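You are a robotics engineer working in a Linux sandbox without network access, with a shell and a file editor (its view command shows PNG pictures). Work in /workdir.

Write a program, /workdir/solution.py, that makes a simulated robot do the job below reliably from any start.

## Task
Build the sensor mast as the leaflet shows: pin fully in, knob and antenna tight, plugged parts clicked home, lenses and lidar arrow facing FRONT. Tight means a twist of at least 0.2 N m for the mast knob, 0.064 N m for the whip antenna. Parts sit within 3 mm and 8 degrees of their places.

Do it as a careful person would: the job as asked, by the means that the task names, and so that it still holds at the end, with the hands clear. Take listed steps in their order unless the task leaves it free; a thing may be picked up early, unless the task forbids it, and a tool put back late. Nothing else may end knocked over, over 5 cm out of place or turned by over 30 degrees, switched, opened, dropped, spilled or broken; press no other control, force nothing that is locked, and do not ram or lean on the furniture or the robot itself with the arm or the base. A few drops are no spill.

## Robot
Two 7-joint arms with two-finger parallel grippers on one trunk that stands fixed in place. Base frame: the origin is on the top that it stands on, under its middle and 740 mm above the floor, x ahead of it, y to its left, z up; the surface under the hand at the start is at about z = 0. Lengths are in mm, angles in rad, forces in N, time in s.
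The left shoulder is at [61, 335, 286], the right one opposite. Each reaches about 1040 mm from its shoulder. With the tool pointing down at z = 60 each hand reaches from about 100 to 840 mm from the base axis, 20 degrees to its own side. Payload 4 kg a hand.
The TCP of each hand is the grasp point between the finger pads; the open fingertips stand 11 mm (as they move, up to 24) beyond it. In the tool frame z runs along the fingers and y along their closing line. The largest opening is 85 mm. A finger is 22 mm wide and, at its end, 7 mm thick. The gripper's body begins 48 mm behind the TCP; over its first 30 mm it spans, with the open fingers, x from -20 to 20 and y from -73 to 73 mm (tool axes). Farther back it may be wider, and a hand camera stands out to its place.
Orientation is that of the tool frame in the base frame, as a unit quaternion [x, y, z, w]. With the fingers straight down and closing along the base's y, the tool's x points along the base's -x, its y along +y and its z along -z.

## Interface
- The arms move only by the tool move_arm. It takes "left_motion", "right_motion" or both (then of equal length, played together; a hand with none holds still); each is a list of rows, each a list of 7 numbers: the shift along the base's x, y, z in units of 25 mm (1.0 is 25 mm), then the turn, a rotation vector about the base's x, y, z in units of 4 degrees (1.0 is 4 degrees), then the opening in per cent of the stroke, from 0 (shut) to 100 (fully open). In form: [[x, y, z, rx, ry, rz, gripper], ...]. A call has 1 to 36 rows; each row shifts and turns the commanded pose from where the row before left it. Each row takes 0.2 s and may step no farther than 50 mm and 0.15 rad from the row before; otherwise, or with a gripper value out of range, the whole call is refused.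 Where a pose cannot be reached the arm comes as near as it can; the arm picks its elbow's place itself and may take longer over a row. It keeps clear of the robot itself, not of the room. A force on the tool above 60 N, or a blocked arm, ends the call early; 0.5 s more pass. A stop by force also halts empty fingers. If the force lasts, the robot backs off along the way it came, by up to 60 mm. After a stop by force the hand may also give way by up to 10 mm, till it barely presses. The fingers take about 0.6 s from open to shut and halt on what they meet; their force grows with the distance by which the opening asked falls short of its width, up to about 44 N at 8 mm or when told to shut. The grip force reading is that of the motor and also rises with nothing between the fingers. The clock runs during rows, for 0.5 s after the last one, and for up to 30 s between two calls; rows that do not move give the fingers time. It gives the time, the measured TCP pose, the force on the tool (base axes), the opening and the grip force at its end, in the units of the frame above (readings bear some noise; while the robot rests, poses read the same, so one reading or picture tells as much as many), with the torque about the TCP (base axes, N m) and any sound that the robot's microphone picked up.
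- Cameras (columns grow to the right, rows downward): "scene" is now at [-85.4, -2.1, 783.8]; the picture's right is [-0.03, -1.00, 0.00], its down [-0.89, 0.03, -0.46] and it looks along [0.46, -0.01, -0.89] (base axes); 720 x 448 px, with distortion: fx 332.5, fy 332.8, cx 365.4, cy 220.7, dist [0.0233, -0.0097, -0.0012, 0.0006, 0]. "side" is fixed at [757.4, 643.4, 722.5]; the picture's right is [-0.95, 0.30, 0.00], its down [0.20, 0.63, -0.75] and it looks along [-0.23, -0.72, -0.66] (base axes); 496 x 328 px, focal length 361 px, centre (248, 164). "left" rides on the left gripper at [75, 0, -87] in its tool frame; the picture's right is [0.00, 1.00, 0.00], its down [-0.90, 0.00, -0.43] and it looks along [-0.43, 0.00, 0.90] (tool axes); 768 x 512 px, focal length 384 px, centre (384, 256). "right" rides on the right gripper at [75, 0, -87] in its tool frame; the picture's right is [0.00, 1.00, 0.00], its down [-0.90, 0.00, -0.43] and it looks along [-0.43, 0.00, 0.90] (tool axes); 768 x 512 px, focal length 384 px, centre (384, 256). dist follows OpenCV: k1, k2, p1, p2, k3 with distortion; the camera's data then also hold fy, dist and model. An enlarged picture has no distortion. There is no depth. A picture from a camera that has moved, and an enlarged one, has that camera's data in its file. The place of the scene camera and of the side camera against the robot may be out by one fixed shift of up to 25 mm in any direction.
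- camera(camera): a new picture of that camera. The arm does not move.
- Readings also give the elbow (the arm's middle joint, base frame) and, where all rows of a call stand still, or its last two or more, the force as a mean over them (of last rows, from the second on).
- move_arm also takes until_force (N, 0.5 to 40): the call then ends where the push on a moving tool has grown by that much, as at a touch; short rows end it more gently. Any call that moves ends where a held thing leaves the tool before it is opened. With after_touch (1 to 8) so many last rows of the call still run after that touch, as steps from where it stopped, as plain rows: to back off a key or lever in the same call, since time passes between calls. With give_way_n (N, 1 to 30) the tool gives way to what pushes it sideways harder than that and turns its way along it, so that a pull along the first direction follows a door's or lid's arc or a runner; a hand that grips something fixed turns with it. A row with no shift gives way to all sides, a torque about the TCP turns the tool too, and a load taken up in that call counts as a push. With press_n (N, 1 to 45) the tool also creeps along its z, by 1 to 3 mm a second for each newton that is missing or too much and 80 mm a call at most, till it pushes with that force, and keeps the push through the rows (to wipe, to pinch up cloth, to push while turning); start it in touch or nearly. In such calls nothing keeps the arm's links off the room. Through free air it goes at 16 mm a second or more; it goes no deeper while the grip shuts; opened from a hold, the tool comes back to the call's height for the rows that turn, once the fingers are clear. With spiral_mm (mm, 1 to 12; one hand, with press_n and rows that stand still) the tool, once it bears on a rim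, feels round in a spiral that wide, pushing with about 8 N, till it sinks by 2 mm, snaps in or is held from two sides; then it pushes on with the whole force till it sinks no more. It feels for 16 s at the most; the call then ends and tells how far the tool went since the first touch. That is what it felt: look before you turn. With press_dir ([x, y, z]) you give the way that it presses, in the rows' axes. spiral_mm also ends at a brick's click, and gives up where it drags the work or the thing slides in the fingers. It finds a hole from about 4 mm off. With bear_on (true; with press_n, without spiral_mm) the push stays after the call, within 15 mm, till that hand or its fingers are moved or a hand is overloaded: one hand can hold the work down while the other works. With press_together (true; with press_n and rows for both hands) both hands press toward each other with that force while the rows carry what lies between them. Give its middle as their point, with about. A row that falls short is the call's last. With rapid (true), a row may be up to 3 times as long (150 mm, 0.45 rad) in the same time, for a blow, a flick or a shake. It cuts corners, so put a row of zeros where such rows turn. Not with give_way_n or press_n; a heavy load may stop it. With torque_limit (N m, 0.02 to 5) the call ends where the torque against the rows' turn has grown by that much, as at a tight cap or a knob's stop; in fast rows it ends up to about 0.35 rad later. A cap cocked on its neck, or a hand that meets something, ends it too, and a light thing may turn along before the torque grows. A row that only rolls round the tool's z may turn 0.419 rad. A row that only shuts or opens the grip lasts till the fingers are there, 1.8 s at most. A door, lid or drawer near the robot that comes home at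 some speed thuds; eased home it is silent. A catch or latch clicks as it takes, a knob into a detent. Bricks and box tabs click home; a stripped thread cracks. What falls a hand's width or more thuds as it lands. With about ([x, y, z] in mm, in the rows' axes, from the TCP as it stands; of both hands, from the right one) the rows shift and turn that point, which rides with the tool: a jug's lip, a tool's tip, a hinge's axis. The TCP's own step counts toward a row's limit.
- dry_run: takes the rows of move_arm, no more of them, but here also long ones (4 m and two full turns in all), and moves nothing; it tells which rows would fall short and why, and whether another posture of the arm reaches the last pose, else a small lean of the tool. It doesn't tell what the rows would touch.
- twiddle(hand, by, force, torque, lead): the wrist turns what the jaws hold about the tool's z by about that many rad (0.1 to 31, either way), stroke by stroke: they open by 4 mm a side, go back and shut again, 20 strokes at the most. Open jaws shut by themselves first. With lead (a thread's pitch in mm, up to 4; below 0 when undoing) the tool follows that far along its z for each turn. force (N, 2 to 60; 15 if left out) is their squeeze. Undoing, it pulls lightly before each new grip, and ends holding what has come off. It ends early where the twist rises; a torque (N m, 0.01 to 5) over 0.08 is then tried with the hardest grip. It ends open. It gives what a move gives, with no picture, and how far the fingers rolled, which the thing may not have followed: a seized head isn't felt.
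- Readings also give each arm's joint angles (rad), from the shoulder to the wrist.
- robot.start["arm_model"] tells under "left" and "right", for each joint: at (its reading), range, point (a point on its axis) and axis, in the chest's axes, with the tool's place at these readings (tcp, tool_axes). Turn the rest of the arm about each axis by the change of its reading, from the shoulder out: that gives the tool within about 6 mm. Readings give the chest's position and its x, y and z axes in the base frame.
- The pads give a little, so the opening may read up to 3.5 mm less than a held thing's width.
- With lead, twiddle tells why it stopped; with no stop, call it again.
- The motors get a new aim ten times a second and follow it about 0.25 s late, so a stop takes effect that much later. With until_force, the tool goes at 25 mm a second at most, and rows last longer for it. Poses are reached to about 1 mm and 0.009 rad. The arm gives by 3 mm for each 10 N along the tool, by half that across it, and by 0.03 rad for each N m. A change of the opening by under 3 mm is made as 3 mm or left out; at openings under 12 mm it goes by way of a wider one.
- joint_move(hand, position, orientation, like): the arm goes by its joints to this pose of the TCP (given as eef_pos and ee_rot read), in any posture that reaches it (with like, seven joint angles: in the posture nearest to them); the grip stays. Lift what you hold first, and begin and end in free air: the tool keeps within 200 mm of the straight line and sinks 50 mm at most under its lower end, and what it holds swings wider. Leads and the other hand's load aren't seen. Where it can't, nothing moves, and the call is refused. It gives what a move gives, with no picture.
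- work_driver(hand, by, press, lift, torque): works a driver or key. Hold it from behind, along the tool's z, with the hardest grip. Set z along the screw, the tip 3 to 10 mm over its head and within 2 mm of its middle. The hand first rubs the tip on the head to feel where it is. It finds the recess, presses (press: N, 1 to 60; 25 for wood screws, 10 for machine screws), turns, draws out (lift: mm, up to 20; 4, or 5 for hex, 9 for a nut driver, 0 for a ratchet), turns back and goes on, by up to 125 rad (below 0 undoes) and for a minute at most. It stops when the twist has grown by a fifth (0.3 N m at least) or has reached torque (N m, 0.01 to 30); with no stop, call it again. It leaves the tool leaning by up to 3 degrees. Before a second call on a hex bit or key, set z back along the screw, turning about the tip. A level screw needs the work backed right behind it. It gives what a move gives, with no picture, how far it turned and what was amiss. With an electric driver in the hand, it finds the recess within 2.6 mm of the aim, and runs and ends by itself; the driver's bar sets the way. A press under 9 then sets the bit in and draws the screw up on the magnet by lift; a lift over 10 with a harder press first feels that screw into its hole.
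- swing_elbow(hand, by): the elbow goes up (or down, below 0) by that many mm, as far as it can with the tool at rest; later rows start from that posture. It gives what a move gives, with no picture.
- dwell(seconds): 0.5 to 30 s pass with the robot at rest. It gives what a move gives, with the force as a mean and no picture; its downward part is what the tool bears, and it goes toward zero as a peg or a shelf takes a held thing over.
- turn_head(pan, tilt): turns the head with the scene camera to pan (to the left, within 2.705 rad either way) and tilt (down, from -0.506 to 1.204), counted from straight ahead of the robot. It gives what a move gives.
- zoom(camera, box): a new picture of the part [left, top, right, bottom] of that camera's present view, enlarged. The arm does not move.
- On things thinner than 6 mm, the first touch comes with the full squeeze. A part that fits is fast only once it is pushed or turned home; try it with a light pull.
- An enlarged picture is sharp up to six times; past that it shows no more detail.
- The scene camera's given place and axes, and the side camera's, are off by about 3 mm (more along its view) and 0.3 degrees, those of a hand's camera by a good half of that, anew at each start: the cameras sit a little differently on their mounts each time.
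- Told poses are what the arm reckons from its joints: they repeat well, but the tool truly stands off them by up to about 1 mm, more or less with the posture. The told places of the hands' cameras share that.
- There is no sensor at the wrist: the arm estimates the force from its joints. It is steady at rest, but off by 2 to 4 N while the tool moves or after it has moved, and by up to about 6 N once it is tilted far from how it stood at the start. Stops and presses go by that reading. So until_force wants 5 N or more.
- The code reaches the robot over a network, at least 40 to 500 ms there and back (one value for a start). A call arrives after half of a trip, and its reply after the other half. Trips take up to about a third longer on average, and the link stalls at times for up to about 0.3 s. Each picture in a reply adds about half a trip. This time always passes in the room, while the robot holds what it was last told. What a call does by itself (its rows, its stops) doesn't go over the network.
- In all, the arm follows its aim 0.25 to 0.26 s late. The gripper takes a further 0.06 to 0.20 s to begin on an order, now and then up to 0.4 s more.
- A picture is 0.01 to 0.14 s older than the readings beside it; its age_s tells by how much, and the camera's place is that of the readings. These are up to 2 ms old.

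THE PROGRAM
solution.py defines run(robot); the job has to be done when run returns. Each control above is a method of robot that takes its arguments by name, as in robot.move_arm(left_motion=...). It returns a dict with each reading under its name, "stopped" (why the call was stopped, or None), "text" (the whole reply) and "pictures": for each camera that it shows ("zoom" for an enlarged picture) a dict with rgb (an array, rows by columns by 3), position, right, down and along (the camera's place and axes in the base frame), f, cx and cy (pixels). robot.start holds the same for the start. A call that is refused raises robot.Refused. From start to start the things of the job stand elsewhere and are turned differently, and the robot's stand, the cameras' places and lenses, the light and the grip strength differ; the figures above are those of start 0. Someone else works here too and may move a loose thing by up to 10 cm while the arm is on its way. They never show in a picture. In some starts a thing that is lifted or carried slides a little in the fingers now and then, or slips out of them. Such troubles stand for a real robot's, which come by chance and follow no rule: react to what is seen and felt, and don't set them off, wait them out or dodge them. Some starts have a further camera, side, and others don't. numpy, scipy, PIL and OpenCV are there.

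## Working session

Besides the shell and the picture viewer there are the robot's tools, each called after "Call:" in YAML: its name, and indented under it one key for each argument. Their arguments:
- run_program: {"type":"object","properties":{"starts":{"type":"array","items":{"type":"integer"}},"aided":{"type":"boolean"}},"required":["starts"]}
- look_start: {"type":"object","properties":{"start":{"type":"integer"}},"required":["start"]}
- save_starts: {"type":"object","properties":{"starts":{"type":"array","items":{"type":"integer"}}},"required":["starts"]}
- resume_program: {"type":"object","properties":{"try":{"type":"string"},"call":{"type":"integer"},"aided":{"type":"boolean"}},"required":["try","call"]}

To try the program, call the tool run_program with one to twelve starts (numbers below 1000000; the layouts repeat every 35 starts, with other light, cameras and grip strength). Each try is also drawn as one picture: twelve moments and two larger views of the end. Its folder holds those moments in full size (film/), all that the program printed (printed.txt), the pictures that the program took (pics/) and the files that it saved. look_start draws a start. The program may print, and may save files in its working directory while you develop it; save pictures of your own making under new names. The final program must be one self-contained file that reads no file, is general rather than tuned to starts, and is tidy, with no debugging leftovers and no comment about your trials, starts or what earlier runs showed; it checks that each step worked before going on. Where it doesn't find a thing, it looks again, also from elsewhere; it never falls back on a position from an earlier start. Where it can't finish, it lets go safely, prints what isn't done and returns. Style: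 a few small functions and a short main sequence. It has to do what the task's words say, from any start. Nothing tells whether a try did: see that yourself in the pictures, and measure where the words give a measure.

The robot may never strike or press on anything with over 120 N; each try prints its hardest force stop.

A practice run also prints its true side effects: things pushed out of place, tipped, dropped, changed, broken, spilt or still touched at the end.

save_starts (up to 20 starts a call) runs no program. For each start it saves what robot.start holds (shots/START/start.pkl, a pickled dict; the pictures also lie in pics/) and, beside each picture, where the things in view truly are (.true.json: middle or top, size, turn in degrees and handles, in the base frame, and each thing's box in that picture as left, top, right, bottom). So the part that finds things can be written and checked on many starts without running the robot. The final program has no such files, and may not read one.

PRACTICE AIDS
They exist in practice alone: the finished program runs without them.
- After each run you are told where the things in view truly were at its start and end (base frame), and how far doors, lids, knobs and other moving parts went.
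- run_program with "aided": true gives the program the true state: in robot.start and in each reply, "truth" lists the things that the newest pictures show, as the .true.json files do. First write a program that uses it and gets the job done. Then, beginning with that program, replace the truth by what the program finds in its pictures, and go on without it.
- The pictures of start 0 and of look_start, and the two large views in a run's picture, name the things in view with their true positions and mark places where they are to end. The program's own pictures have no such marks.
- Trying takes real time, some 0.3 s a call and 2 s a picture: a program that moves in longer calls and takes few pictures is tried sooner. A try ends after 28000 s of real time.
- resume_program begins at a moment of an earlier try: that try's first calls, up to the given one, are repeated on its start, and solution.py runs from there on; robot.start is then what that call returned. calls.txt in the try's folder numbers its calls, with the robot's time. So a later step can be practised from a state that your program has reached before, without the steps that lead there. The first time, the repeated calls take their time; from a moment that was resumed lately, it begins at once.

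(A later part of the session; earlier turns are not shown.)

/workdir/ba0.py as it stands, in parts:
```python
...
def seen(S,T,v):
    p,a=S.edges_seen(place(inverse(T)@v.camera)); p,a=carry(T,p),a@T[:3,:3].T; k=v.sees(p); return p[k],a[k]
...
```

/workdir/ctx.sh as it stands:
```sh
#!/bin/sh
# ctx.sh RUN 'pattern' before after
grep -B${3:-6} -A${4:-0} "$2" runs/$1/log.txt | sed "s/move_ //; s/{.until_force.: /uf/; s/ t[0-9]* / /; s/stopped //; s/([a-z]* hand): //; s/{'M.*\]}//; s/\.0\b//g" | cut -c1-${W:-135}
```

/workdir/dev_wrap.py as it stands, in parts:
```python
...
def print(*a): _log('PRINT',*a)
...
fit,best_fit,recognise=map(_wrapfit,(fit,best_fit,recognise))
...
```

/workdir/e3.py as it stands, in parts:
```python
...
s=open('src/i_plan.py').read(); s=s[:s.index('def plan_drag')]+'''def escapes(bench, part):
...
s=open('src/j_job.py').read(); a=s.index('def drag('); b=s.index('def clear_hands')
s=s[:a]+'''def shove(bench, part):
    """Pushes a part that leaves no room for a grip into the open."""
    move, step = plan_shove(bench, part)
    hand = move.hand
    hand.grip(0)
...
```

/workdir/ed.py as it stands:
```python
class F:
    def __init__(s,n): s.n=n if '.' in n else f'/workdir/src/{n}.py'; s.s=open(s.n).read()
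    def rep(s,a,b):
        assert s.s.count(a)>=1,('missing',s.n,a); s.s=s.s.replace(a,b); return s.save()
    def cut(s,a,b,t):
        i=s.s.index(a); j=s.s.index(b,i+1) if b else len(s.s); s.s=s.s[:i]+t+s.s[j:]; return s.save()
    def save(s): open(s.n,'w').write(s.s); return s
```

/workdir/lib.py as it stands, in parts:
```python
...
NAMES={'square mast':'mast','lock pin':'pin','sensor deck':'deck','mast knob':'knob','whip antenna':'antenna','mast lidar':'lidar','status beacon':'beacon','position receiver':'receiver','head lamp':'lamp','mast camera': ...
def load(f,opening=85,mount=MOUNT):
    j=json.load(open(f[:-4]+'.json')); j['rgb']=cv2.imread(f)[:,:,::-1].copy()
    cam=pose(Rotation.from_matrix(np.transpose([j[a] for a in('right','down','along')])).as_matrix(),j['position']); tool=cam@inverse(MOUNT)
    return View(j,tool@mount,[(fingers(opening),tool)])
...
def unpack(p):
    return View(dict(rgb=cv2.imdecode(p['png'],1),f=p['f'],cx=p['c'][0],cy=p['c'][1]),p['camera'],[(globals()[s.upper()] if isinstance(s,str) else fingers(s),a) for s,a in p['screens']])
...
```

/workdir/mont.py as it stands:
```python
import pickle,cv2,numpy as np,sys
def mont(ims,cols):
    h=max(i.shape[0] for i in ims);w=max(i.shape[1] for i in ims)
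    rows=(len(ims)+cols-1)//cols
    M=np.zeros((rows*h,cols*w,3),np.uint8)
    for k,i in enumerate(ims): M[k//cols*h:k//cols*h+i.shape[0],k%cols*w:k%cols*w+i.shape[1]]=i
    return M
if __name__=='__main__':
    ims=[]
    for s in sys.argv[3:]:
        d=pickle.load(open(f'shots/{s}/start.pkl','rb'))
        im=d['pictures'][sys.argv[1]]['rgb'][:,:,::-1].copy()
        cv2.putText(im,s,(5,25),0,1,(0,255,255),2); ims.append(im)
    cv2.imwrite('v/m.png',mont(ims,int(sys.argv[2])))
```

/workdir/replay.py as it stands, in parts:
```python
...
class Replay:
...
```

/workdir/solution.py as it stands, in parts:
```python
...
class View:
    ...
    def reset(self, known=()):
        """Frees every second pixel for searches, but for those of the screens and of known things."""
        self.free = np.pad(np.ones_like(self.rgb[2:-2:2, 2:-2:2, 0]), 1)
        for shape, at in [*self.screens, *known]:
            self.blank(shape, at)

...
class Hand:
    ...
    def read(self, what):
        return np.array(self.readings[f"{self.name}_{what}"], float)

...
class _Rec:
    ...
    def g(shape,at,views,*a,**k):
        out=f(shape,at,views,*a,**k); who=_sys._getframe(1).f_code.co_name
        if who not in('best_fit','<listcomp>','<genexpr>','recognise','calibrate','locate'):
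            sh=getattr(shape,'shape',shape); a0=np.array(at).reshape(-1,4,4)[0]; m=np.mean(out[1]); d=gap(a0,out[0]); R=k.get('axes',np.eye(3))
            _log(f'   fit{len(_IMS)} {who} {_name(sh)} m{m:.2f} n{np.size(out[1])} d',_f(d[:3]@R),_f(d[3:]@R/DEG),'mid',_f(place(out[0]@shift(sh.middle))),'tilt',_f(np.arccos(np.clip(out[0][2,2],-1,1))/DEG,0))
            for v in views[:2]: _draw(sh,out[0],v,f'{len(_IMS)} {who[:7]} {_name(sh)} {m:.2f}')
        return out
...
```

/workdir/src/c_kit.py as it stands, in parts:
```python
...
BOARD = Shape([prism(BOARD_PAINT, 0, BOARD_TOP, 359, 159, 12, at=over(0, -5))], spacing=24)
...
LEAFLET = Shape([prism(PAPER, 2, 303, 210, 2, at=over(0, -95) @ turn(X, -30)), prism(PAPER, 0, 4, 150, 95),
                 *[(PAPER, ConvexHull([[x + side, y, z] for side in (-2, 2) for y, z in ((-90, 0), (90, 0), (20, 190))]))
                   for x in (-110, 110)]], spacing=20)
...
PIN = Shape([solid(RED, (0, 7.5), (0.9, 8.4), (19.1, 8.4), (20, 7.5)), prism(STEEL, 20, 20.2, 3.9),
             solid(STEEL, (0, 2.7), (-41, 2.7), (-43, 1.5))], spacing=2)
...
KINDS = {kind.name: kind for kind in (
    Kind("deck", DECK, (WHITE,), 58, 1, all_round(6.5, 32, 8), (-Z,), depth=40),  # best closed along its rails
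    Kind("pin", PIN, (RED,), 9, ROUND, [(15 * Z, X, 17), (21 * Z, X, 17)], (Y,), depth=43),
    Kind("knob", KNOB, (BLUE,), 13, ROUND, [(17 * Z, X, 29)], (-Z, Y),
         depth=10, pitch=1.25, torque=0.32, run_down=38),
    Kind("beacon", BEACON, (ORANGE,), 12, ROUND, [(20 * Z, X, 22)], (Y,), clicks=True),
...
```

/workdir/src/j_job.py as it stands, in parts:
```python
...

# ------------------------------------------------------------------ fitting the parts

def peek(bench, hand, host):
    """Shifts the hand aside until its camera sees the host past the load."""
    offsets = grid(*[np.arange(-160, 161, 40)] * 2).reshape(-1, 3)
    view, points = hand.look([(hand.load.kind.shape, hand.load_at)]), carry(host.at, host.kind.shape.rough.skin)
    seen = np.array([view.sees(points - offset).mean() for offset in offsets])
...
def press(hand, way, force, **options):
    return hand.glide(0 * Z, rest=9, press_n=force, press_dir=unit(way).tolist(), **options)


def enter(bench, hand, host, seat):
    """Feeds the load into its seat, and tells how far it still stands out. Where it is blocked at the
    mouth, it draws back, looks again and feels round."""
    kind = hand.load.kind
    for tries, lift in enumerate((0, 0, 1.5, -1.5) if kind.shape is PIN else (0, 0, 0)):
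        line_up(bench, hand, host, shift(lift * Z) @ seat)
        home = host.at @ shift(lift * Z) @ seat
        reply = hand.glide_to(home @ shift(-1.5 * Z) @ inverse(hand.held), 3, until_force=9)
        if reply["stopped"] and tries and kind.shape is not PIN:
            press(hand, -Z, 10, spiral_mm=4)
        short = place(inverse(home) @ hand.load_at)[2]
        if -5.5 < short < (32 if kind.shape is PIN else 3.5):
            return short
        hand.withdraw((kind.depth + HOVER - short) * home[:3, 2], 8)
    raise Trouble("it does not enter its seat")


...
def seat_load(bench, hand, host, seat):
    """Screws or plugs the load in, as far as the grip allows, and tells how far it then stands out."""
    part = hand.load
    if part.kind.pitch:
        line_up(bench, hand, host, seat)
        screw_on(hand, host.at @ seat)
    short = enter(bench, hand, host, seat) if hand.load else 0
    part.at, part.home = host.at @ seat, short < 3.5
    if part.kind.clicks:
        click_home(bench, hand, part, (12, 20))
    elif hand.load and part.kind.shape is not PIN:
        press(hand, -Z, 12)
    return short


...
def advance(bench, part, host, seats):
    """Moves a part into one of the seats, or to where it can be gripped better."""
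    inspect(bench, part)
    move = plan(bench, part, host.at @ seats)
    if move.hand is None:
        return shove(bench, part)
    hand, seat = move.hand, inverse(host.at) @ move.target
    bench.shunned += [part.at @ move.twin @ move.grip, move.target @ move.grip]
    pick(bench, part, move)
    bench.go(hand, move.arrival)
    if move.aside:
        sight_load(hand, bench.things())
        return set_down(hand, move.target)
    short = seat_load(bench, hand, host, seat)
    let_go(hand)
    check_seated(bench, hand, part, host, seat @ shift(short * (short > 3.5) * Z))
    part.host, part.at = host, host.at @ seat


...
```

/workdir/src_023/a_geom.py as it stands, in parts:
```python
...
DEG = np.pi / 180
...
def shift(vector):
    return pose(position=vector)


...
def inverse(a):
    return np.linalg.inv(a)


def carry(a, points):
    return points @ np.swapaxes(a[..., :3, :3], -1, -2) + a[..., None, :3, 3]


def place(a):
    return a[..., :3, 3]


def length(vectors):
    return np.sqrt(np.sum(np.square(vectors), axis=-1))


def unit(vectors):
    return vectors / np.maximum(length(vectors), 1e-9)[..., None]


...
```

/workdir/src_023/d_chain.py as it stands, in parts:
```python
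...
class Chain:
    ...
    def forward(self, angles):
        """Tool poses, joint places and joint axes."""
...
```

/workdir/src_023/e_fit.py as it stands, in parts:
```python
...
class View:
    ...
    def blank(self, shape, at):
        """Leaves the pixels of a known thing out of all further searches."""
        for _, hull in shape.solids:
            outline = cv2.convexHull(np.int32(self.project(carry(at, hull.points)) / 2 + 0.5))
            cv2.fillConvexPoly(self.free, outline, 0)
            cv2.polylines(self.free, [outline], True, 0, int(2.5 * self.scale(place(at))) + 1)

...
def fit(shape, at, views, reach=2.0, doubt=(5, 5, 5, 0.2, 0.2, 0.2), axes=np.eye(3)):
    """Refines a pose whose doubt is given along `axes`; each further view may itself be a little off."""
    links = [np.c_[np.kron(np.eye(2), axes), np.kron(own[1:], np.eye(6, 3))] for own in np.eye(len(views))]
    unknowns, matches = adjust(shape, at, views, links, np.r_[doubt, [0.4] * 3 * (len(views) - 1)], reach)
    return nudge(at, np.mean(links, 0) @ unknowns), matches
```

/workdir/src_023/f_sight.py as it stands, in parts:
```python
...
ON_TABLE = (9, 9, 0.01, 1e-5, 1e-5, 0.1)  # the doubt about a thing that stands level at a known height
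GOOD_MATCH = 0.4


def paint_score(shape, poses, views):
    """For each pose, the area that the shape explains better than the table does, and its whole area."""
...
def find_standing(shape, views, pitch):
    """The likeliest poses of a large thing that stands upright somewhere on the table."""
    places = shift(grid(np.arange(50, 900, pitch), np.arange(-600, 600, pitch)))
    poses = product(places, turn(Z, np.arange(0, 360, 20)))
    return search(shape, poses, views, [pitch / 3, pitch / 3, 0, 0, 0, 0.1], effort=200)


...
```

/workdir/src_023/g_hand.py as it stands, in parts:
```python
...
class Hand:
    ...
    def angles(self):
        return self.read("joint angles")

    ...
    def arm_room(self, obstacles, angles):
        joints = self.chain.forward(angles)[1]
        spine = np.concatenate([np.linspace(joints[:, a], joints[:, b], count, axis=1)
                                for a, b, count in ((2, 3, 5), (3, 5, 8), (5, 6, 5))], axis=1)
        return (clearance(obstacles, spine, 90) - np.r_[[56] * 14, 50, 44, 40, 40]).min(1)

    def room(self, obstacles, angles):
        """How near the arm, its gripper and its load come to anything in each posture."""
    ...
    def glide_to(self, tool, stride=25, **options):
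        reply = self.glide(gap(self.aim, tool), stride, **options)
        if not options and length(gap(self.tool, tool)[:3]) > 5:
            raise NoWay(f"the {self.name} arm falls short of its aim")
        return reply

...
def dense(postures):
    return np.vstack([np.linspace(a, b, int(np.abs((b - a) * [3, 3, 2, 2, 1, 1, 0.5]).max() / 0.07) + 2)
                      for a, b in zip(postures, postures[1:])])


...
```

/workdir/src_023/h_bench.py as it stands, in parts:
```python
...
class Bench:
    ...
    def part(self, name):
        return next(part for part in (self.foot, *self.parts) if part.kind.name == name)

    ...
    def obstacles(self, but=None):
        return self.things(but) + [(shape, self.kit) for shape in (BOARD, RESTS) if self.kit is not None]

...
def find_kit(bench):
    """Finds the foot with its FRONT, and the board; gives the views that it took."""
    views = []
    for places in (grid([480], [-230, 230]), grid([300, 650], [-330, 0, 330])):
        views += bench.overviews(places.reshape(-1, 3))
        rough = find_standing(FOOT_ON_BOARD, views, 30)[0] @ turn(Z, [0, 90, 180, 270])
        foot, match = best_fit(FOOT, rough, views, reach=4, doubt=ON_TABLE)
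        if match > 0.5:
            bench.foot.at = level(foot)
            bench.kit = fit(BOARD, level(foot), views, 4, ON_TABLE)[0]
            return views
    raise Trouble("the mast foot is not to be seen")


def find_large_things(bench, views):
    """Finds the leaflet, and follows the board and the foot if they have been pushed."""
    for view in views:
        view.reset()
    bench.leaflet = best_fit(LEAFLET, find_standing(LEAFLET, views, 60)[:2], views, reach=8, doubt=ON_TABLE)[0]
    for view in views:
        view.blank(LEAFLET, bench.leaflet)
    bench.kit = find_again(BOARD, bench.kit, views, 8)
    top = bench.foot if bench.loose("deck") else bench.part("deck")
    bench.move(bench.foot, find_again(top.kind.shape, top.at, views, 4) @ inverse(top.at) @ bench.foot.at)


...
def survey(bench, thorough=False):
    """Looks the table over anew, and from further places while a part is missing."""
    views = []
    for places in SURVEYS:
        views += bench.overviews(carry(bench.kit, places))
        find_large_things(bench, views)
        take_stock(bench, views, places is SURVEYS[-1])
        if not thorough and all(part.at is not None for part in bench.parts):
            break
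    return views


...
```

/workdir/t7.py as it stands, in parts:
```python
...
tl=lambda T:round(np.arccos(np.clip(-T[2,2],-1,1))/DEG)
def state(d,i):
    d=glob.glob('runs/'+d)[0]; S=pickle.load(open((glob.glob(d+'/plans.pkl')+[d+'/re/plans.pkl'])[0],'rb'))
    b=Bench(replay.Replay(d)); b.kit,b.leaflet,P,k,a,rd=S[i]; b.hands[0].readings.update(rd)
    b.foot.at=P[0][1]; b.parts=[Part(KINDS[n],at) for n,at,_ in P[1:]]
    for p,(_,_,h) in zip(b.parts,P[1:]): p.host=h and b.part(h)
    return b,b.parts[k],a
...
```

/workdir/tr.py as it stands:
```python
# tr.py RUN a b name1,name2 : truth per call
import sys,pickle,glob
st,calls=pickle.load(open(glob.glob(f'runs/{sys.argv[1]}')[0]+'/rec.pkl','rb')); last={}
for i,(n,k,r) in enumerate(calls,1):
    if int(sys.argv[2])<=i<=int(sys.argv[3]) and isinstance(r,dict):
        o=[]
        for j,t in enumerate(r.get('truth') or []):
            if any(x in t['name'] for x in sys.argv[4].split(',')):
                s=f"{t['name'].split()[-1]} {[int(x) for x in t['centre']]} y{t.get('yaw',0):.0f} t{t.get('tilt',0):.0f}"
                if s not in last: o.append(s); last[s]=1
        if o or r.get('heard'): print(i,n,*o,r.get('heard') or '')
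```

```bash
cd /workdir && python tr.py 022_start57 186 213 beacon deck | cut -c1-120; ./ctx.sh 022_start54 'does not sit' 12 0 | cut -c1-150; ./ctx.sh 022_start63 'not where it was' 4 0 | cut -c1-150
```

```text
186 zoom beacon [338, 227, 22] y91 t91 
189 move_arm beacon [338, 227, 22] y91 t92 
190 move_arm beacon [339, 227, 67] y91 t91 
191 joint_move beacon [383, 116, 248] y93 t55 
192 joint_move beacon [433, 8, 247] y79 t1 
193 joint_move beacon [432, 8, 157] y79 t1 
194 camera beacon [432, 8, 157] y78 t1 
195 zoom beacon [433, 8, 157] y78 t1 
196 move_arm beacon [433, 9, 138] y78 t1 
197 move_arm beacon [433, 10, 131] y78 t1 
198 move_arm beacon [432, 9, 155] y78 t1 
201 move_arm beacon [434, 9, 138] y79 t2 
202 move_arm beacon [433, 10, 131] y79 t2 
203 move_arm beacon [432, 11, 130] y77 t1 
204 move_arm beacon [433, 10, 133] y77 t1 
205 move_arm beacon [433, 10, 159] y77 t1 
207 zoom beacon [432, 10, 159] y77 t1 
208 move_arm beacon [433, 8, 137] y78 t2 
209 move_arm beacon [433, 9, 136] y78 t2 
210 move_arm beacon [430, 11, 130] y78 t3 
211 move_arm beacon [427, 12, 132] y78 t4 
212 move_arm beacon [417, 8, 158] y76 t3 
213 move_arm beacon [417, 8, 193] y76 t3 
  #275 r [8.2 1.3 -14.9]  p [228.7 61.2 70.1] F [-0 1 -1] w 50.4  
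  #276 r [17.3 3.1 -30.3] uf14} p [246.1 64 39.5] F [-1 -0 0] w 50.4  
  #277 r [0 0 0]  p [246 63.8 39.4] F [-1 -1 -0] w 42  
  #278 r [0 0 45] uf20} p [246.1 64.1 84.2] F [2 0 -3] w 42  
  #279 r joint   p [245.9 64.1 349.3] F [1 1 -3] w 42  
  #280 r joint   p [344.8 -0.1 349.2] F [-1 1 -1] w 42  
  #281 r joint   p [442.3 -64.7 348.8] F [-2 2 1] w 42  
  #282 r joint   p [541.6 -129.5 348.9] F [0 2 -0] w 42  
  #283 r joint   p [689.1 -140.5 299] F [2 2 -0] w 42  
  #284 r joint   p [639.3 -193.4 89.2] F [3 1 0] w 42  {'the right wrist leant on something, up to 8 N': ''}
   fit969 sight_load receiver m0.33 n234 d [1 1 0.6] [0.9 -0.8 -0.2] mid [651.4 -181.4 79.8] tilt [89]
   fit1005 sight_load receiver m0.35 n1 d [0 0.4 -3.5] [0.1 2.1 0.1] mid [650.6 -182.7 82.8] tilt [88]
PRINT receiver: it does not sit in the fingers as it should
  #196 l joint   p [410.4 97.7 259.6] F [3 0 -3] w 22  
  #197 l joint   p [435.9 27.4 259.2] F [2 -3 -2] w 22  
  #198 l joint   p [435.4 28.2 169.1] F [4 -3 -0] w 22  
   fit816 sight_host deck m0.37 n282 d [-0.4 -0.8 0.9] [0.2 -0.5 0.6] mid [479.6 -15 111.4] tilt [1]
PRINT beacon: the deck is not where it was
```

```bash
cd /workdir && cat > t24.py <<'E'
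import glob,sys,numpy as np,replay,collections
SE={'status beacon':130,'position receiver':119,'head lamp':124,'mast camera':127,'mast lidar':131}
O=collections.defaultdict(list)
for d in sorted(sum([glob.glob('runs/'+p) for p in sys.argv[1:]],[])):
    try: C=replay.Replay(d).calls
    except Exception as e: continue
    for i,(n,k,r) in enumerate(C):
        if n=='move_arm' and isinstance(r,dict):
            h='left' if 'left_motion' in k else 'right'; s=np.sum(k[h+'_motion'],0)[:3]*25
            if 'spiral_mm' in k: print(d[5:],i+1,[l for l in r['text'].split('\n') if ':' not in l or 'felt' in l or 'spiral' in l or 'touch' in l][:3],r['stopped'])
            if k.get('until_force')==9 and abs(s[2]+14)<.1 and r.get('truth'):
                z0=next(c[2][h+'_eef_pos'][2] for c in C[i-1::-1] if isinstance(c[2],dict) and h+'_eef_pos' in c[2]); p=np.array(r[h+'_eef_pos'])
                t=min((t for t in r['truth'] if t['name'] in SE),key=lambda t:np.linalg.norm(t['centre']-p+[0,0,15]))
                O[t['name']].append((round(12.5-(z0-p[2]),1),int(t['centre'][2]-SE[t['name']])))
for a,b in O.items(): print(a,' '.join(f'{x}/{y}' for x,y in sorted(b)))
E
python t24.py '022_*' '023_*' '018_*' | cut -c1-1200
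```

```text
018_start9 209 ['the left tool went since the first touch: [2.1, -3.2, -1.6]'] None
018_start9 216 ['the left tool went since the first touch: [-4.1, 2.7, -1.3]'] None
022_start50 219 ['the left tool went since the first touch: [-2.1, 1.6, -6.1]'] stopped in row 10 (left hand): it sank and bears again, or is held from two sides; the commanded pose is now the measured one
022_start53 223 ['the left tool went since the first touch: [-2.0, 0.9, -1.7]'] None
022_start54 351 ['the left tool went since the first touch: [-2.6, -5.2, -6.2]'] stopped in row 10 (left hand): it sank and bears again, or is held from two sides; the commanded pose is now the measured one
022_start57 203 ['the left tool went since the first touch: [-0.4, 2.1, -1.4]'] None
022_start57 210 ['the left tool went since the first touch: [-3.8, 2.5, -1.7]'] None
023_start67 222 ['the left tool went since the first touch: [0.9, 2.9, -1.8]'] stopped in row 10 (left hand): it sank and bears again, or is held from two sides; the commanded pose is now the measured one
mast lidar -0.2/0 0.3/0 0.3/0 0.4/0 0.5/0 0.6/0 0.8/0 0.8/0 0.8/0 0.8/0 0.9/0 1.0/0 1.0/0 1.0/0 1.0/0 1.1/0 1.1/0 1.1/0 1.2/0 1.2/0 1.3/0 1.3/0 1.3/0 1.4/0 1.4/0 1.5/0 1.5/0 1.6/0 1.7/0 1.7/0 1.8/0 1.8/0
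status beacon -1.8/0 0.3/0 0.5/0 0.7/1 0.7/1 0.8/0 0.8/1 0.9/0 0.9/1 1.0/0 1.3/0 1.3/0 1.3/0 1.3/1 1.3/1 1.3/1 1.4/0 1.4/1 1.4/1 1.5/1 1.5/1 1.6/1 1.7/1 1.8/1 2.0/1 2.1/0 2.1/1 2.9/0 2.9/1 3.3/1 3.7/1 3.8/1 4.9/1 5.0/1 6.2/6 6.3/6 6.4/6 6.4/6 6.6/6 7.5/7 7.6/6 10.9/6
position receiver -2.3/1 -2.1/1 -1.2/1 -0.4/2 -0.3/1 0.0/1 0.0/1 0.1/1 0.1/1 0.1/1 0.2/1 0.3/0 0.3/1 0.3/2 0.5/1 0.5/1 0.6/1 0.7/1 0.7/1 0.8/1 0.9/1 0.9/1 1.0/1 1.1/1 1.1/1 1.2/1 1.2/1 1.3/1 1.4/1 1.5/1 1.7/1 1.7/1 1.8/1 5.8/6 6.5/6
head lamp -2.0/3 -1.3/3 -0.1/2 -0.1/2 0.0/1 0.0/2 0.0/2 0.0/2 0.2/2 0.2/2 0.2/2 0.3/2 0.3/2 0.3/2 0.4/2 0.4/2 0.4/2 0.5/2 0.5/2 0.5/2 0.5/2 0.5/2 0.5/2 0.5/2 0.6/2 0.6/2 0.6/2 0.7/2 0.7/2 0.7/2 0.8/1 0.8/1 0.8/2 0.8/2 0.9/2 0.9/2 0.9/2 0.9/2 1.0/2 1.0/2 1.0/2 1.0/2 1.0/2 1.0/2 1.1/2 1.1/2 1.2/2 1.2/2 1.2/2 1.4/2 1.4/2 1.5/2 1.5/2 1.5/2 1.5/2 1.5/2 1.6/2 1.7/2 1.8/2 1.9/2 2.0/1 2.1/2 2.2/3 3.7/2
mast camera -2.2/2 -2.1/2 -2.0/2 -1.3/1 -1.3/2 -1.1/1 -1.1/1 -1.0/2 -0.9/2 -0.9/2 -0.7/1 -0.6/2 -0.5/2 -0.5/2 -0.5/2 -0.5/2 -0.5/2 -0.4/0 -0.3/2 -0.3/2 -0.3/2 -0.3/2 -0.3/2 -0.2/1 -0.2/1 -0.2/2 -0.1/1 -0.1/1 0.0/1 0.0/1 0.0/1 0.0/1 0.0/1 0.0/1 0.0/2 0.0/2 0.0/2 0.1/1 0.1/1 0.1/2 0.2/1 0.2/1 0.2/1 0.3/1 0.3/1 0.3/1 0.3/1 0.3/2 0.3/2 0.4/1 0.4/1 0.4/1 0.5/0 0.5/1 0.5/1 0.6/1 0.6/1 0.6/2 0.7/1 0.7/2 1.0/1 1.0/1 1.2/2 1.3/1 1.9/4 3.1/6
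```

```bash
cd /workdir && export OMP_NUM_THREADS=1; (nohup sh -c "python grab.py '023_start*'" > g1.out 2>&1 &); cat > t25.py <<'E'
from lib import *
import collections
O=collections.defaultdict(list)
for f in sorted(glob.glob('/workdir/runs/022*/grab.pkl')+glob.glob('/workdir/runs/018*/grab.pkl')):
    if not os.path.getsize(f): continue
    line=[]
    for r in pickle.load(open(f,'rb')):
        if r['who'] not in('inspect','pick','sight_load'): continue
        sh=KINDS[r['name']].shape; T=[t for t in r['truth'] if NAMES.get(t['name'])==r['name']]
        if not T: continue
        mid=place(r['out']@shift(sh.middle)); t=min(T,key=lambda t:length(mid-t['centre'])); e=mid-t['centre']
        if length(e)>8: continue
        s=unit(mid-place(r['views'][-1]['camera']))
        O[r['name'],r['who']].append([e[2],e@s,length(e)])
        if r['name']=='beacon': line.append(f"{r['who'][:2]} {e.round(1)} s{np.arccos(-s[2])/DEG:.0f}".replace('  ',' '))
    if '022' in f: print(f[14:25],*line[-4:])
for k,v in sorted(O.items()):
    v=np.array(v)
    if k[0] in('beacon','lamp','camera','receiver','antenna'): print(k,len(v),'z %.1f±%.1f along %.1f±%.1f max %.1f'%(v[:,0].mean(),v[:,0].std(),v[:,1].mean(),v[:,1].std(),v[:,2].max()))
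E
python t25.py
```

```text
022_start50 in [-0.8 0.8 1.2] s36 pi [-0.1 -0.2 1.1] s10 si [-0.4 1.5 -0.2] s92 si [ 0.  0.5 -0.3] s92
022_start51 si [0.3 0.7 1.4] s34 in [-0.3 0.6 -0.7] s27 pi [-0.4 1. -0.8] s9 si [-0.4 -0.9 0.7] s92
022_start52 in [0. 0.1 1.4] s27 pi [0.5 0.3 1.4] s51 si [-0.1 0.8 1.1] s35
022_start53 in [0.3 0.4 0.9] s37 pi [ 0.4 -0.3 0.9] s12 si [ 0.4 -0.3 -0.4] s92 si [0.5 0.2 0.7] s92
022_start54 in [0.4 0.8 0.8] s36 pi [0.5 0.7 0.7] s19 si [-0.1 1.3 0.3] s82 si [-0.5 0.4 1.3] s82
022_start56 in [-0.3 -0.1 -0.5] s27 pi [ 0.2 0.3 -0.5] s10 si [-0.2 -0.2 0.2] s93
022_start57 si [1.3 1.3 3.1] s15 in [ 0.4 -0.4 0.7] s27 pi [1.1 0.1 0.7] s20 si [1.2 0.4 0.5] s81
022_start58 in [-0.4 0.  0.4] s37 pi [-0.  0.4 0.4] s65 si [-1.6 0.  0.4] s5
022_start59
022_start60 in [-0.4 0.6 0.7] s37 pi [-0.3 0.6 0.7] s57 si [-0.  0.1 0.4] s25
022_start61 in [-0.1 0.3 0.4] s27 pi [-1.2 -0.8 0.5] s67 si [-1.1 0.1 -0.7] s15
022_start63 pi [ 1.4 -0.9 1.6] s4 in [-0.1 0.8 0.6] s27 pi [ 0.5 -0.5 0.6] s4 si [-0.8 -0.1 0.9] s103
('antenna', 'inspect') 21 z 0.1±0.6 along -0.1±0.6 max 1.8
('antenna', 'pick') 21 z 0.1±0.6 along -0.1±0.6 max 1.4
('antenna', 'sight_load') 21 z 0.3±0.8 along -0.3±0.7 max 2.0
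('beacon', 'inspect') 29 z 0.6±0.7 along -0.5±0.7 max 2.3
('beacon', 'pick') 27 z 0.6±0.7 along -0.7±1.1 max 4.0
('beacon', 'sight_load') 33 z 0.5±1.1 along -0.4±1.4 max 5.1
('camera', 'inspect') 51 z -0.4±1.1 along 0.3±1.0 max 7.1
('camera', 'pick') 50 z -0.4±1.0 along 0.5±0.9 max 6.8
('camera', 'sight_load') 48 z -0.2±1.3 along 0.4±1.4 max 7.7
('lamp', 'inspect') 86 z -0.2±0.8 along 0.2±0.8 max 4.8
('lamp', 'pick') 83 z -0.2±0.8 along 0.1±0.9 max 3.6
('lamp', 'sight_load') 75 z 0.2±1.1 along -0.2±1.1 max 5.7
('receiver', 'inspect') 24 z -0.1±0.4 along 0.1±0.3 max 1.3
('receiver', 'pick') 24 z -0.1±0.4 along 0.2±0.5 max 1.6
('receiver', 'sight_load') 23 z 0.2±1.3 along -0.5±1.8 max 5.0
```

```bash
cd /workdir && python - <<'E'
from ed import F
F('j_job').rep('''        reply = hand.glide_to(home @ shift(-1.5 * Z) @ inverse(hand.held), 3, until_force=9)
        if reply["stopped"] and tries and kind.shape is not PIN:
            press(hand, -Z, 10, spiral_mm=4)
        short = place(inverse(home) @ hand.load_at)[2]
        if -5.5 < short < (32 if kind.shape is PIN else 3.5):
            return short
''','''        hand.glide_to(home @ shift(-1.5 * Z) @ inverse(hand.held), 3, until_force=9)
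        if tries and kind.shape is not PIN and place(inverse(home) @ hand.load_at)[2] > ENTERED:
            press(hand, -Z, 10, spiral_mm=4)
        short = place(inverse(home) @ hand.load_at)[2]
        if kind.shape is PIN and 3.5 < short < 32:
            return short
        if hand.clicked or abs(short) < ENTERED:
            return 0
''').rep('''    part.at, part.home = host.at @ seat, short < 3.5
''','''    part.at, part.home = host.at @ seat, not short
''').rep("seat @ shift(short * (short > 3.5) * Z))","seat @ shift(short * Z))").rep('''fitting the parts

''','''fitting the parts

ENTERED = 5.3  # a load that stops within so many mm of its seat has passed the mouth


''')
E
grep -H "leant\|bump\|struck\|knock\|brush" runs/02[1-5]*/log.txt | cut -c1-200; cat runs/02[23]*/log.txt | grep -o "{'[a-z][a-z ]*" | sort | uniq -c | sort -rn | head -20;  cat runs/02[23]*/log.txt | grep -o "'heard': '[^']*" | sort | uniq -c
```

```text
runs/022_start54/log.txt:  #284 t877 r joint   p [639.3 -193.4 89.2] F [3 1 0] w 42.0  {'the right wrist leant on something, up to 8 N': ''}
   1274 {'until
    487 {'press
    115 {'by
      5 {'heard
      1 {'the right wrist leant on something
    129 'heard': 'snap
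      5 'heard': 'thud
```

```bash
cd /workdir && export OMP_NUM_THREADS=1; grep -n PLAN runs/022_start54/log.txt | sed -n '8,14p' | cut -c1-100; cat > t26.py <<'E'
from t7 import *
C=replay.Replay('runs/022_start54').calls
S=pickle.load(open('runs/022_start54/plans.pkl','rb'))
i=max(i for i,s in enumerate(S) if s[-1]['time']<877); b,p,a=state('022_start54',i); h=b.hands[0]
for n in(283,284):
    h.readings.update(C[n-1][2]); T,J,_=h.chain.forward(h.angles[None]); print(n,h.angles,'tilt',tl(h.tool),'\n',carry(inverse(b.kit),J[0])[3:].round(),'\n',(inverse(b.kit)@h.tool)[:3].round(2))
    if n==283: A=h.angles
W=dense([A,h.angles]); print(h.room(b.obstacles(p),W).round(),h.arm_room(b.obstacles(p),W).round())
print([ (t['name'],t['centre'],t['tilt']) for c in C[280:290] for t in c[2].get('truth',[]) if 'deck' in t['name'] or 'leaf' in t['name']])
E
python t26.py
```

```text
216:PLAN beacon cost 3.4 left  w 22 tilts 42 49 tip [0 3 18] cpu 2.3
264:PLAN receiver cost 1.9 right  w 42 tilts 17 11 tip [0 -1 4] cpu 0.9
289:PLAN receiver cost 11.5 right ASIDE w 42 tilts 30 60 tip [0 -1 10] cpu 17.2
331:PLAN receiver cost 11.1 right ASIDE w 42 tilts 40 50 tip [0 -0 8] cpu 24.0
353:PLAN receiver cost 5.0 left  w 42 tilts 40 51 tip [0 0 8] cpu 0.9
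402:PLAN lamp cost 6.7 right ASIDE w 35.5 tilts 10 10 tip [-4 -1 10] cpu 5.9
421:PLAN lamp cost 3.7 right  w 25.0 tilts 40 50 tip [-0 -2 17] cpu 0.9
283 [-0.5   0.81 -0.57  1.78 -1.71  0.84 -2.63] tilt 81 
 [[-219.  458.  576.]
 [-268.  324.  424.]
 [-295.  258.  345.]
 [-264.   95.  320.]] 
 [[   0.85   -0.49    0.19 -237.3 ]
 [   0.08   -0.23   -0.97  -42.53]
 [   0.52    0.84   -0.15  297.6 ]]
284 [-0.69  1.13 -0.84  2.02 -2.52  0.37 -2.56] tilt 60 
 [[-303.  507.  468.]
 [-259.  367.  320.]
 [-238.  298.  243.]
 [-239.  153.  159.]] 
 [[   0.     -1.     -0.   -239.36]
 [  -0.5     0.     -0.87   30.1 ]
 [   0.87    0.     -0.5    87.8 ]]
[22. 22. 22. 22. 22. 22. 22. 22. 22. 22. 22. 22. 22. 22. 22.] [34. 34. 34. 34. 34. 34. 34. 34. 34. 34. 34. 34. 34. 34. 34.]
[('sensor deck', [479.0, -14.0, 111.0], 2), ('mast leaflet', [315.0, -262.0, 133.0], 0), ('sensor deck', [479.0, -14.0, 111.0], 2), ('mast leaflet', [315.0, -262.0, 133.0], 0), ('sensor deck', [479.0, -14.0, 111.0], 2), ('mast leaflet', [315.0, -262.0, 133.0], 0), ('sensor deck', [479.0, -14.0, 111.0], 2), ('mast leaflet', [314.0, -263.0, 133.0], 0), ('sensor deck', [479.0, -14.0, 111.0], 2), ('mast leaflet', [314.0, -263.0, 133.0], 0), ('sensor deck', [479.0, -14.0, 111.0], 2), ('mast leaflet', [314.0, -263.0, 133.0], 0), ('sensor deck', [479.0, -14.0, 111.0], 2), ('sensor deck', [479.0, -14.0, 111.0], 2), ('mast leaflet', [314.0, -263.0, 133.0], 0), ('sensor deck', [479.0, -14.0, 111.0], 2), ('mast leaflet', [314.0, -263.0, 133.0], 0), ('sensor deck', [479.0, -14.0, 111.0], 2), ('mast leaflet', [314.0, -263.0, 133.0], 0)]
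```

```bash
cd /workdir && for r in runs/02[23]*; do echo -n "${r:5} "; grep "large_things leaflet" $r/log.txt | awk '{printf "%s ", $4; for(i=1;i<=NF;i++) if($i=="mid") printf "%d,%d; ", substr($(i+1),2), $(i+2)}' | cut -c1-170; echo; done | grep -v '^$'
```

```text
022_start50 m0.83 482,-86; 
022_start51 m0.85 563,-101; m0.89 563,-99; 
022_start52 m0.85 291,-261; m0.84 291,-261; m0.87 291,-261; m0.83 291,-261; m0.84 291,-261; 
022_start53 m0.78 532,-102; m0.82 531,-99; m0.90 531,-101; m0.89 530,-100; 
022_start54 m0.88 314,-260; m0.88 315,-261; m0.15 357,-98; m0.88 315,-263; 
022_start56 m0.85 293,-212; m0.89 291,-212; m0.86 291,-212; m0.83 291,-212; m0.88 291,-212; m0.83 291,-213; m0.89 291,-212; m0.84 291,-212; m0.87 292,-213; m0.83 292,-212; m0.81 291,
022_start57 m0.82 288,-221; m0.86 287,-221; 
022_start58 m0.89 279,-149; m0.89 282,-149; 
022_start59 m0.87 183,26; m0.80 182,25; m0.82 182,23; m0.84 182,25; m0.88 183,25; m0.82 183,25; m0.85 183,24; m0.86 183,24; m0.87 183,25; m0.86 183,25; m0.84 183,24; m0.85 183,24; m0
022_start60 m0.89 292,-248; m0.90 293,-247; 
022_start61 m0.87 268,-222; m0.30 379,-127; m0.15 374,-122; m0.87 269,-224; m0.89 269,-223; m0.87 269,-223; m0.34 231,-187; 
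022_start63 m0.85 239,-163; m0.86 239,-163; m0.84 239,-163; m0.86 239,-164; m0.88 238,-165; m0.85 238,-165; m0.17 108,-118; 
023_start37 m0.83 245,-174; m0.86 245,-174; 
023_start41 m0.90 420,-87; m0.84 421,-86; 
023_start46 m0.90 286,-213; 
023_start49 m0.87 271,-244; m0.90 272,-247; 
023_start56 m0.90 293,-212; m0.89 291,-213; m0.89 291,-213; m0.91 291,-213; m0.89 292,-212; m0.86 291,-213; m0.88 292,-212; 
023_start57 m0.85 288,-220; m0.86 288,-221; 
023_start59 m0.85 184,28; m0.89 184,25; m0.86 182,26; m0.86 183,25; m0.87 183,25; m0.86 184,25; 
023_start61 m0.86 268,-223; m0.93 270,-224; 
023_start64 m0.81 263,-213; 
023_start65 m0.77 418,-105; 
023_start67 m0.86 313,-238; 
023_start68 m0.82 209,-193; m0.86 210,-192; 
```

```bash
cd /workdir && export OMP_NUM_THREADS=1; pkill -f grab.py; find runs -name grab.pkl -size 0 -delete; cat > grabl.py <<'E'
# grabl.py RUN : saves the views of find_large_things
import sys,os,glob,pickle,numpy as np,cv2,replay
for n in sys.argv[1:]:
    d='/workdir/runs/'+n; os.makedirs(d+'/re',exist_ok=True); os.chdir(d+'/re'); g={'__name__':'__main__'}; exec(compile(open(d+'/solution.py').read(),'s','exec'),g); R=replay.Replay(d); out=[]
    f=g['find_large_things']
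    def h(b,views):
        for v in views: v.reset()
        out.append(dict(kit=b.kit,leaflet=b.leaflet,parts=[(p.kind.name,p.at) for p in b.parts if p.host],views=[dict(png=cv2.imencode('.png',v.rgb)[1],f=v.focal,c=v.centre+.5,camera=v.camera,screens=[(round(v.hand.width),v.screens[0][1])],free=v.free>0) for v in views])); f(b,views)
        pickle.dump(out,open(d+'/large.pkl','wb'))
    g['find_large_things']=h; g['run'](R); print(d,len(out),flush=True)
E
(timeout 570 python grabl.py 022_start54 022_start63 >g1.out 2>&1 & timeout 570 python grabl.py 022_start61 > g2.out 2>&1; wait); tail -n1 g1.out g2.out; ls runs/*/large.pkl
```

```text
==> g1.out <==
/workdir/runs/022_start63 7

==> g2.out <==
/workdir/runs/022_start61 7
runs/022_start54/large.pkl
runs/022_start61/large.pkl
runs/022_start63/large.pkl
```

```bash
cd /workdir && export OMP_NUM_THREADS=1; cat > t27.py <<'E'
from lib import *
for f in sorted(glob.glob('runs/*/large.pkl')):
    for r in pickle.load(open(f,'rb')):
        V=[unpack(p) for p in r['views']]; o=[]
        for known in ([],[(BOARD,r['kit'])]+[(KINDS[n].shape,a) for n,a in r['parts']]):
            for v,p in zip(V,r['views']): v.reset(known); v.free*=p['free']
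            P=find_standing(LEAFLET,V,60)[:5]
            o.append(' '.join(f'{fit(LEAFLET,a,V,8,ON_TABLE)[1].mean():.2f}' for a in P)); o.append(str((paint_score(LEAFLET,P[:3],V)[0]*100).round()))
        print(f[5:16],len(V),*o,'true',None if r['leaflet'] is None else (paint_score(LEAFLET,r['leaflet'][None],V)[0]*100).round(),sep=' | ',flush=True)
E
python t27.py
```

```text
022_start54 | 4 | 0.88 0.77 0.65 0.50 0.31 | [55. 53. 52.] | 0.88 0.45 0.38 0.39 0.27 | [55. 51. 49.] | true | None
022_start54 | 4 | 0.88 0.88 0.55 0.12 0.33 | [30. 29. 27.] | 0.88 0.88 0.65 0.32 0.32 | [29. 28. 27.] | true | [28.]
022_start54 | 4 | 0.16 0.12 0.12 0.07 0.10 | [19. 13. 13.] | 0.86 0.14 0.15 0.35 0.25 | [10. 10. 10.] | true | [9.]
022_start54 | 4 | 0.76 0.88 0.16 0.80 0.18 | [26. 25. 25.] | 0.75 0.17 0.88 0.21 0.70 | [26. 25. 25.] | true | [3.]
022_start61 | 4 | 0.87 0.87 0.77 0.77 0.64 | [56. 55. 53.] | 0.87 0.79 0.77 0.53 0.59 | [54. 54. 53.] | true | None
022_start61 | 4 | 0.30 0.19 0.17 0.23 0.13 | [23. 21. 19.] | 0.42 0.48 0.83 0.32 0.18 | [18. 17. 17.] | true | [16.]
022_start61 | 4 | 0.11 0.15 0.22 0.11 0.21 | [12. 12. 12.] | 0.73 0.08 0.26 0.08 0.15 | [0. 0. 0.] | true | [-1.]
022_start61 | 4 | 0.87 0.87 0.12 0.22 0.17 | [23. 22. 19.] | 0.87 0.87 0.28 0.25 0.18 | [23. 21. 19.] | true | [6.]
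022_start61 | 4 | 0.89 0.22 0.18 0.27 0.30 | [32. 28. 28.] | 0.89 0.55 0.65 0.22 0.35 | [32. 30. 29.] | true | [29.]
022_start61 | 4 | 0.87 0.87 0.72 0.21 0.14 | [24. 23. 21.] | 0.87 0.87 0.56 0.26 0.22 | [24. 24. 19.] | true | [23.]
022_start61 | 4 | 0.23 0.88 0.19 0.37 0.19 | [56. 55. 54.] | 0.32 0.72 0.20 0.54 0.34 | [56. 55. 55.] | true | [52.]
022_start63 | 4 | 0.85 0.55 0.41 0.73 0.19 | [47. 45. 43.] | 0.85 0.85 0.55 0.20 0.22 | [48. 47. 45.] | true | None
022_start63 | 10 | 0.86 0.86 0.53 0.46 0.34 | [95. 87. 85.] | 0.86 0.52 0.44 0.26 0.10 | [95. 85. 83.] | true | [92.]
022_start63 | 4 | 0.84 0.84 0.77 0.18 0.24 | [35. 35. 30.] | 0.84 0.84 0.84 0.31 0.22 | [35. 35. 33.] | true | [34.]
022_start63 | 10 | 0.86 0.86 0.46 0.30 0.64 | [74. 72. 62.] | 0.86 0.22 0.36 0.22 0.19 | [73. 57. 56.] | true | [72.]
022_start63 | 4 | 0.88 0.79 0.57 0.29 0.21 | [37. 35. 34.] | 0.88 0.33 0.23 0.13 0.17 | [37. 34. 27.] | true | [36.]
022_start63 | 10 | 0.85 0.85 0.54 0.29 0.28 | [53. 51. 49.] | 0.85 0.53 0.21 0.23 0.27 | [52. 45. 39.] | true | [49.]
022_start63 | 4 | 0.16 0.15 0.50 0.27 0.16 | [29. 28. 28.] | 0.15 0.11 0.18 0.11 0.83 | [29. 28. 28.] | true | [25.]
```

```bash
cd /workdir && python - <<'E'
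from ed import F
F('h_bench').rep('''    """Finds the leaflet, and follows the board and the foot if they have been pushed."""
    for view in views:
        view.reset()
    bench.leaflet = best_fit(LEAFLET, find_standing(LEAFLET, views, 60)[:2], views, reach=8, doubt=ON_TABLE)[0]
    for view in views:
        view.blank(LEAFLET, bench.leaflet)
''','''    """Follows the board and the foot if they have been pushed."""
    for view in views:
        view.reset([(LEAFLET, bench.leaflet)])
''').rep('''def find_large_things(bench, views):''','''def find_leaflet(bench, views):
    """Notes where the leaflet stands, and tells whether it is clearly seen."""
    for view in views:
        view.reset([(BOARD, bench.kit)] + [(part.kind.shape, part.at) for part in bench.parts if part.host])
    known = [] if bench.leaflet is None else [bench.leaflet]
    at, match = best_fit(LEAFLET, [*known, *find_standing(LEAFLET, views, 60)[:6]], views, reach=8, doubt=ON_TABLE)
    if match > CLEAR_MATCH or not known:
        bench.leaflet = at
    return match > CLEAR_MATCH


def follow_kit(bench, views):''').rep('''        find_large_things(bench, views)
''','''        leaflet_seen = find_leaflet(bench, views)
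        follow_kit(bench, views)
''').rep("if not thorough and all(","if leaflet_seen and not thorough and all(").rep("if match > 0.5:","if match > CLEAR_MATCH:")
F('f_sight').rep("GOOD_MATCH = 0.4\n","GOOD_MATCH, CLEAR_MATCH = 0.4, 0.55  # shares of a shape's edges that the pictures bear out\n")
E
grep -h "find_kit foot" runs/02[23]*/log.txt | awk '{printf "%s ",$4}'; echo; cat dev_wrap.py | head -70
```

```text
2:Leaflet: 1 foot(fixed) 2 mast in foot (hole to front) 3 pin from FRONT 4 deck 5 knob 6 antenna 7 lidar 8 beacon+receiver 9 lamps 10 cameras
11:Rests (kit frame, rails 30x9 z11..21): (+-310,-100),(+-225,-100) dy9.6; beacon (190,-15) 10.5; receiver (290,85) 12.6; lidar (175,80) 46 long 10.7; pin (120,-75) 32x8 to z29,(120,-116) 30x8 to 19; mast stand 44x44 (-135,-100); knob home (-135,-35); antenna (290,-10); deck centre (-238,78); board centre (0,-5) 720x320; table front edge ~25mm beyond board
m0.71 m0.70 m0.77 m0.73 m0.79 m0.73 m0.82 m0.78 m0.80 m0.77 m0.79 m0.77 m0.81 m0.75 m0.74 m0.76 m0.74 m0.81 m0.80 m0.79 m0.75 m0.76 m0.81 m0.77 


# ---- DEV WRAPPER (not in final)
import pickle as _pk, time as _tm, traceback as _tb, builtins as _bi, zlib as _zl, os as _os
_run=run; _LOG=[]; _IMS=[]; _B=[None]; _ST=[]
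_NAMES={'square mast':'mast','lock pin':'pin','sensor deck':'deck','mast knob':'knob','whip antenna':'antenna','mast lidar':'lidar','status beacon':'beacon','position receiver':'receiver','head lamp':'lamp','mast camera':'camera'}
def _f(a,n=1): return '['+' '.join(f'{x:.{n}f}' for x in np.ravel(a))+']'
def _log(*a): _LOG.append(' '.join(map(str,a)))
def print(*a): _log('PRINT',*a)
class _Rec:
    def __init__(s,r): s.r=r; s.start=r.start; s.Refused=r.Refused; s.calls=[]; s.n=0; s.seen={}
    def __getattr__(s,name):
        def call(**k):
            s.n+=1
            try: rep=getattr(s.r,name)(**k)
            except s.r.Refused as e: s.calls.append((name,k,str(e))); _log(f'#{s.n} {name} REFUSED',e); raise
            s.calls.append((name,k,{**rep,'pictures':{c:{**p,'rgb':None} for c,p in (rep.get('pictures') or {}).items()}}))
            h=k.get('hand') or ('left' if 'left_motion' in k else 'right' if 'right_motion' in k else None)
            if h:
                rows=np.array(k.get(h+'_motion',[[0]*7])); o={a:(b if not isinstance(b,list) else _f(b)) for a,b in k.items() if a not in('hand','position','orientation','like',h+'_motion')}
                ex={a.replace(h+'_mean force','M'):b for a,b in rep.items() if a not in s.start and a!='truth' and 'allow' not in a and not a.startswith('stopped') and ('mean force' not in a or h in a)}
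                _log(f"  #{s.n} t{rep['time']:.0f} {h[0]} {name[:5]}",_f(rows[:,:3].sum(0)*25) if name=='move_arm' else '',o or '','p',_f(rep[h+'_eef_pos']),'F',_f(rep[h+'_ft_force'],0),'w',rep[h+'_grip_width'],(rep['stopped'] or '').split('; the comm')[0].replace('the force on the tool changed by as much as was asked','touch')[:150],ex or '')
            for t in rep.get('truth') or []:
                c=np.array(t['centre']); old=s.seen.setdefault(t['name'],[])
                if not old or length(np.array(old)-c).min()>6:
                    if len(old)>=1+('lamp' in t['name'] or 'camera' in t['name']) and h and min(length(c-rep[x+'_eef_pos']) for x in('left','right'))>70: _log('    TRUTH',t['name'],_f(c,0),t.get('yaw'),t.get('tilt'))
                    if h: old.append(c)
            return rep
        return call
def _draw(shape,at,v,t,size=220):
    im=(255*(v.rgb[:,:,::-1]/255)**.7).astype('u1').copy()
    p,_=shape.edges_seen(place(inverse(at)@v.camera)); p=carry(at,p); px=v.project(p[v.sees(p)]) if len(p) else []
    if len(px)<3: px=np.array([[0,0],[768,512.]])
    c=(px.min(0)+px.max(0))/2; r=(px.max(0)-px.min(0)).max()*.62; k=size/2/r
    im=cv2.warpAffine(cv2.GaussianBlur(im,(0,0),max(.1,.4/k)),np.array([[k,0,size/2-k*c[0]],[0,k,size/2-k*c[1]]]),(size,size))
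    for x,y in (px-c)*k+size/2: cv2.circle(im,(int(round(x)),int(round(y))),0,(255,0,255),-1)
    cv2.putText(im,t,(3,12),0,.4,(0,0,0),3); cv2.putText(im,t,(3,12),0,.4,(0,255,255),1); _IMS.append(cv2.imencode('.jpg',im,[1,92])[1])
import sys as _sys
def _name(shape): return next((k for k,v in globals().items() if v is shape),'?').lower()
def _wrapfit(f):
    def g(shape,at,views,*a,**k):
        out=f(shape,at,views,*a,**k); who=_sys._getframe(1).f_code.co_name
        if who not in('best_fit','<listcomp>','<genexpr>','recognise','calibrate','locate'):
            sh=getattr(shape,'shape',shape); a0=np.array(at).reshape(-1,4,4)[0]; m=np.mean(out[1]); d=gap(a0,out[0]); R=k.get('axes',np.eye(3))
            _log(f'   fit{len(_IMS)} {who} {_name(sh)} m{m:.2f} n{np.size(out[1])} d',_f(d[:3]@R),_f(d[3:]@R/DEG),'mid',_f(place(out[0]@shift(sh.middle))),'tilt',_f(np.arccos(np.clip(out[0][2,2],-1,1))/DEG,0))
            for v in views[:2]: _draw(sh,out[0],v,f'{len(_IMS)} {who[:7]} {_name(sh)} {m:.2f}')
        return out
    return g
fit,best_fit,recognise=map(_wrapfit,(fit,best_fit,recognise))
_plan=plan
def plan(bench,part,*a,**k):
    _ST.append((bench.kit,bench.leaflet,[(p.kind.name,p.at,p.host and p.host.kind.name) for p in (bench.foot,*bench.parts)],bench.parts.index(part),a,{x:y for x,y in bench.hands[0].readings.items() if x not in('pictures','text','truth')}))
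    t=_tm.process_time(); m=_plan(bench,part,*a,**k); _B[0]=bench
    tl=lambda T:round(np.arccos(np.clip(-T[2,2],-1,1))/DEG)
    _log(f'PLAN {part.kind.name} cost {m.cost:.1f}',*((m.hand.name,'ASIDE'*m.aside,'w',m.width,'tilts',tl(part.at@m.twin@m.grip),tl(m.target@m.grip),'tip',_f(place(m.grip@shift(tip(m.width)*Z)),0)) if m.hand else ()),f'cpu {_tm.process_time()-t:.1f}'); return m
_stock=take_stock
def take_stock(bench,views,*a):
    _stock(bench,views,*a); _log('STOCK',len(views),*[p.kind.name+(_f(p.middle,0) if p.at is not None else ' NONE') for p in bench.loose()])
def run(robot):
    r=_Rec(robot)
    try: _run(r)
    except Exception as e: _log('CRASH',repr(e),'\n'+''.join(_tb.format_tb(e.__traceback__)[-4:]))
    open('log.txt','w').write('\n'.join(_LOG)+'\n'); _pk.dump(_IMS,open('ims.pkl','wb')); _pk.dump(_ST,open('plans.pkl','wb'))
    if type(robot).__name__!='Replay': _pk.dump((robot.start,r.calls),open('rec.pkl','wb'))
```

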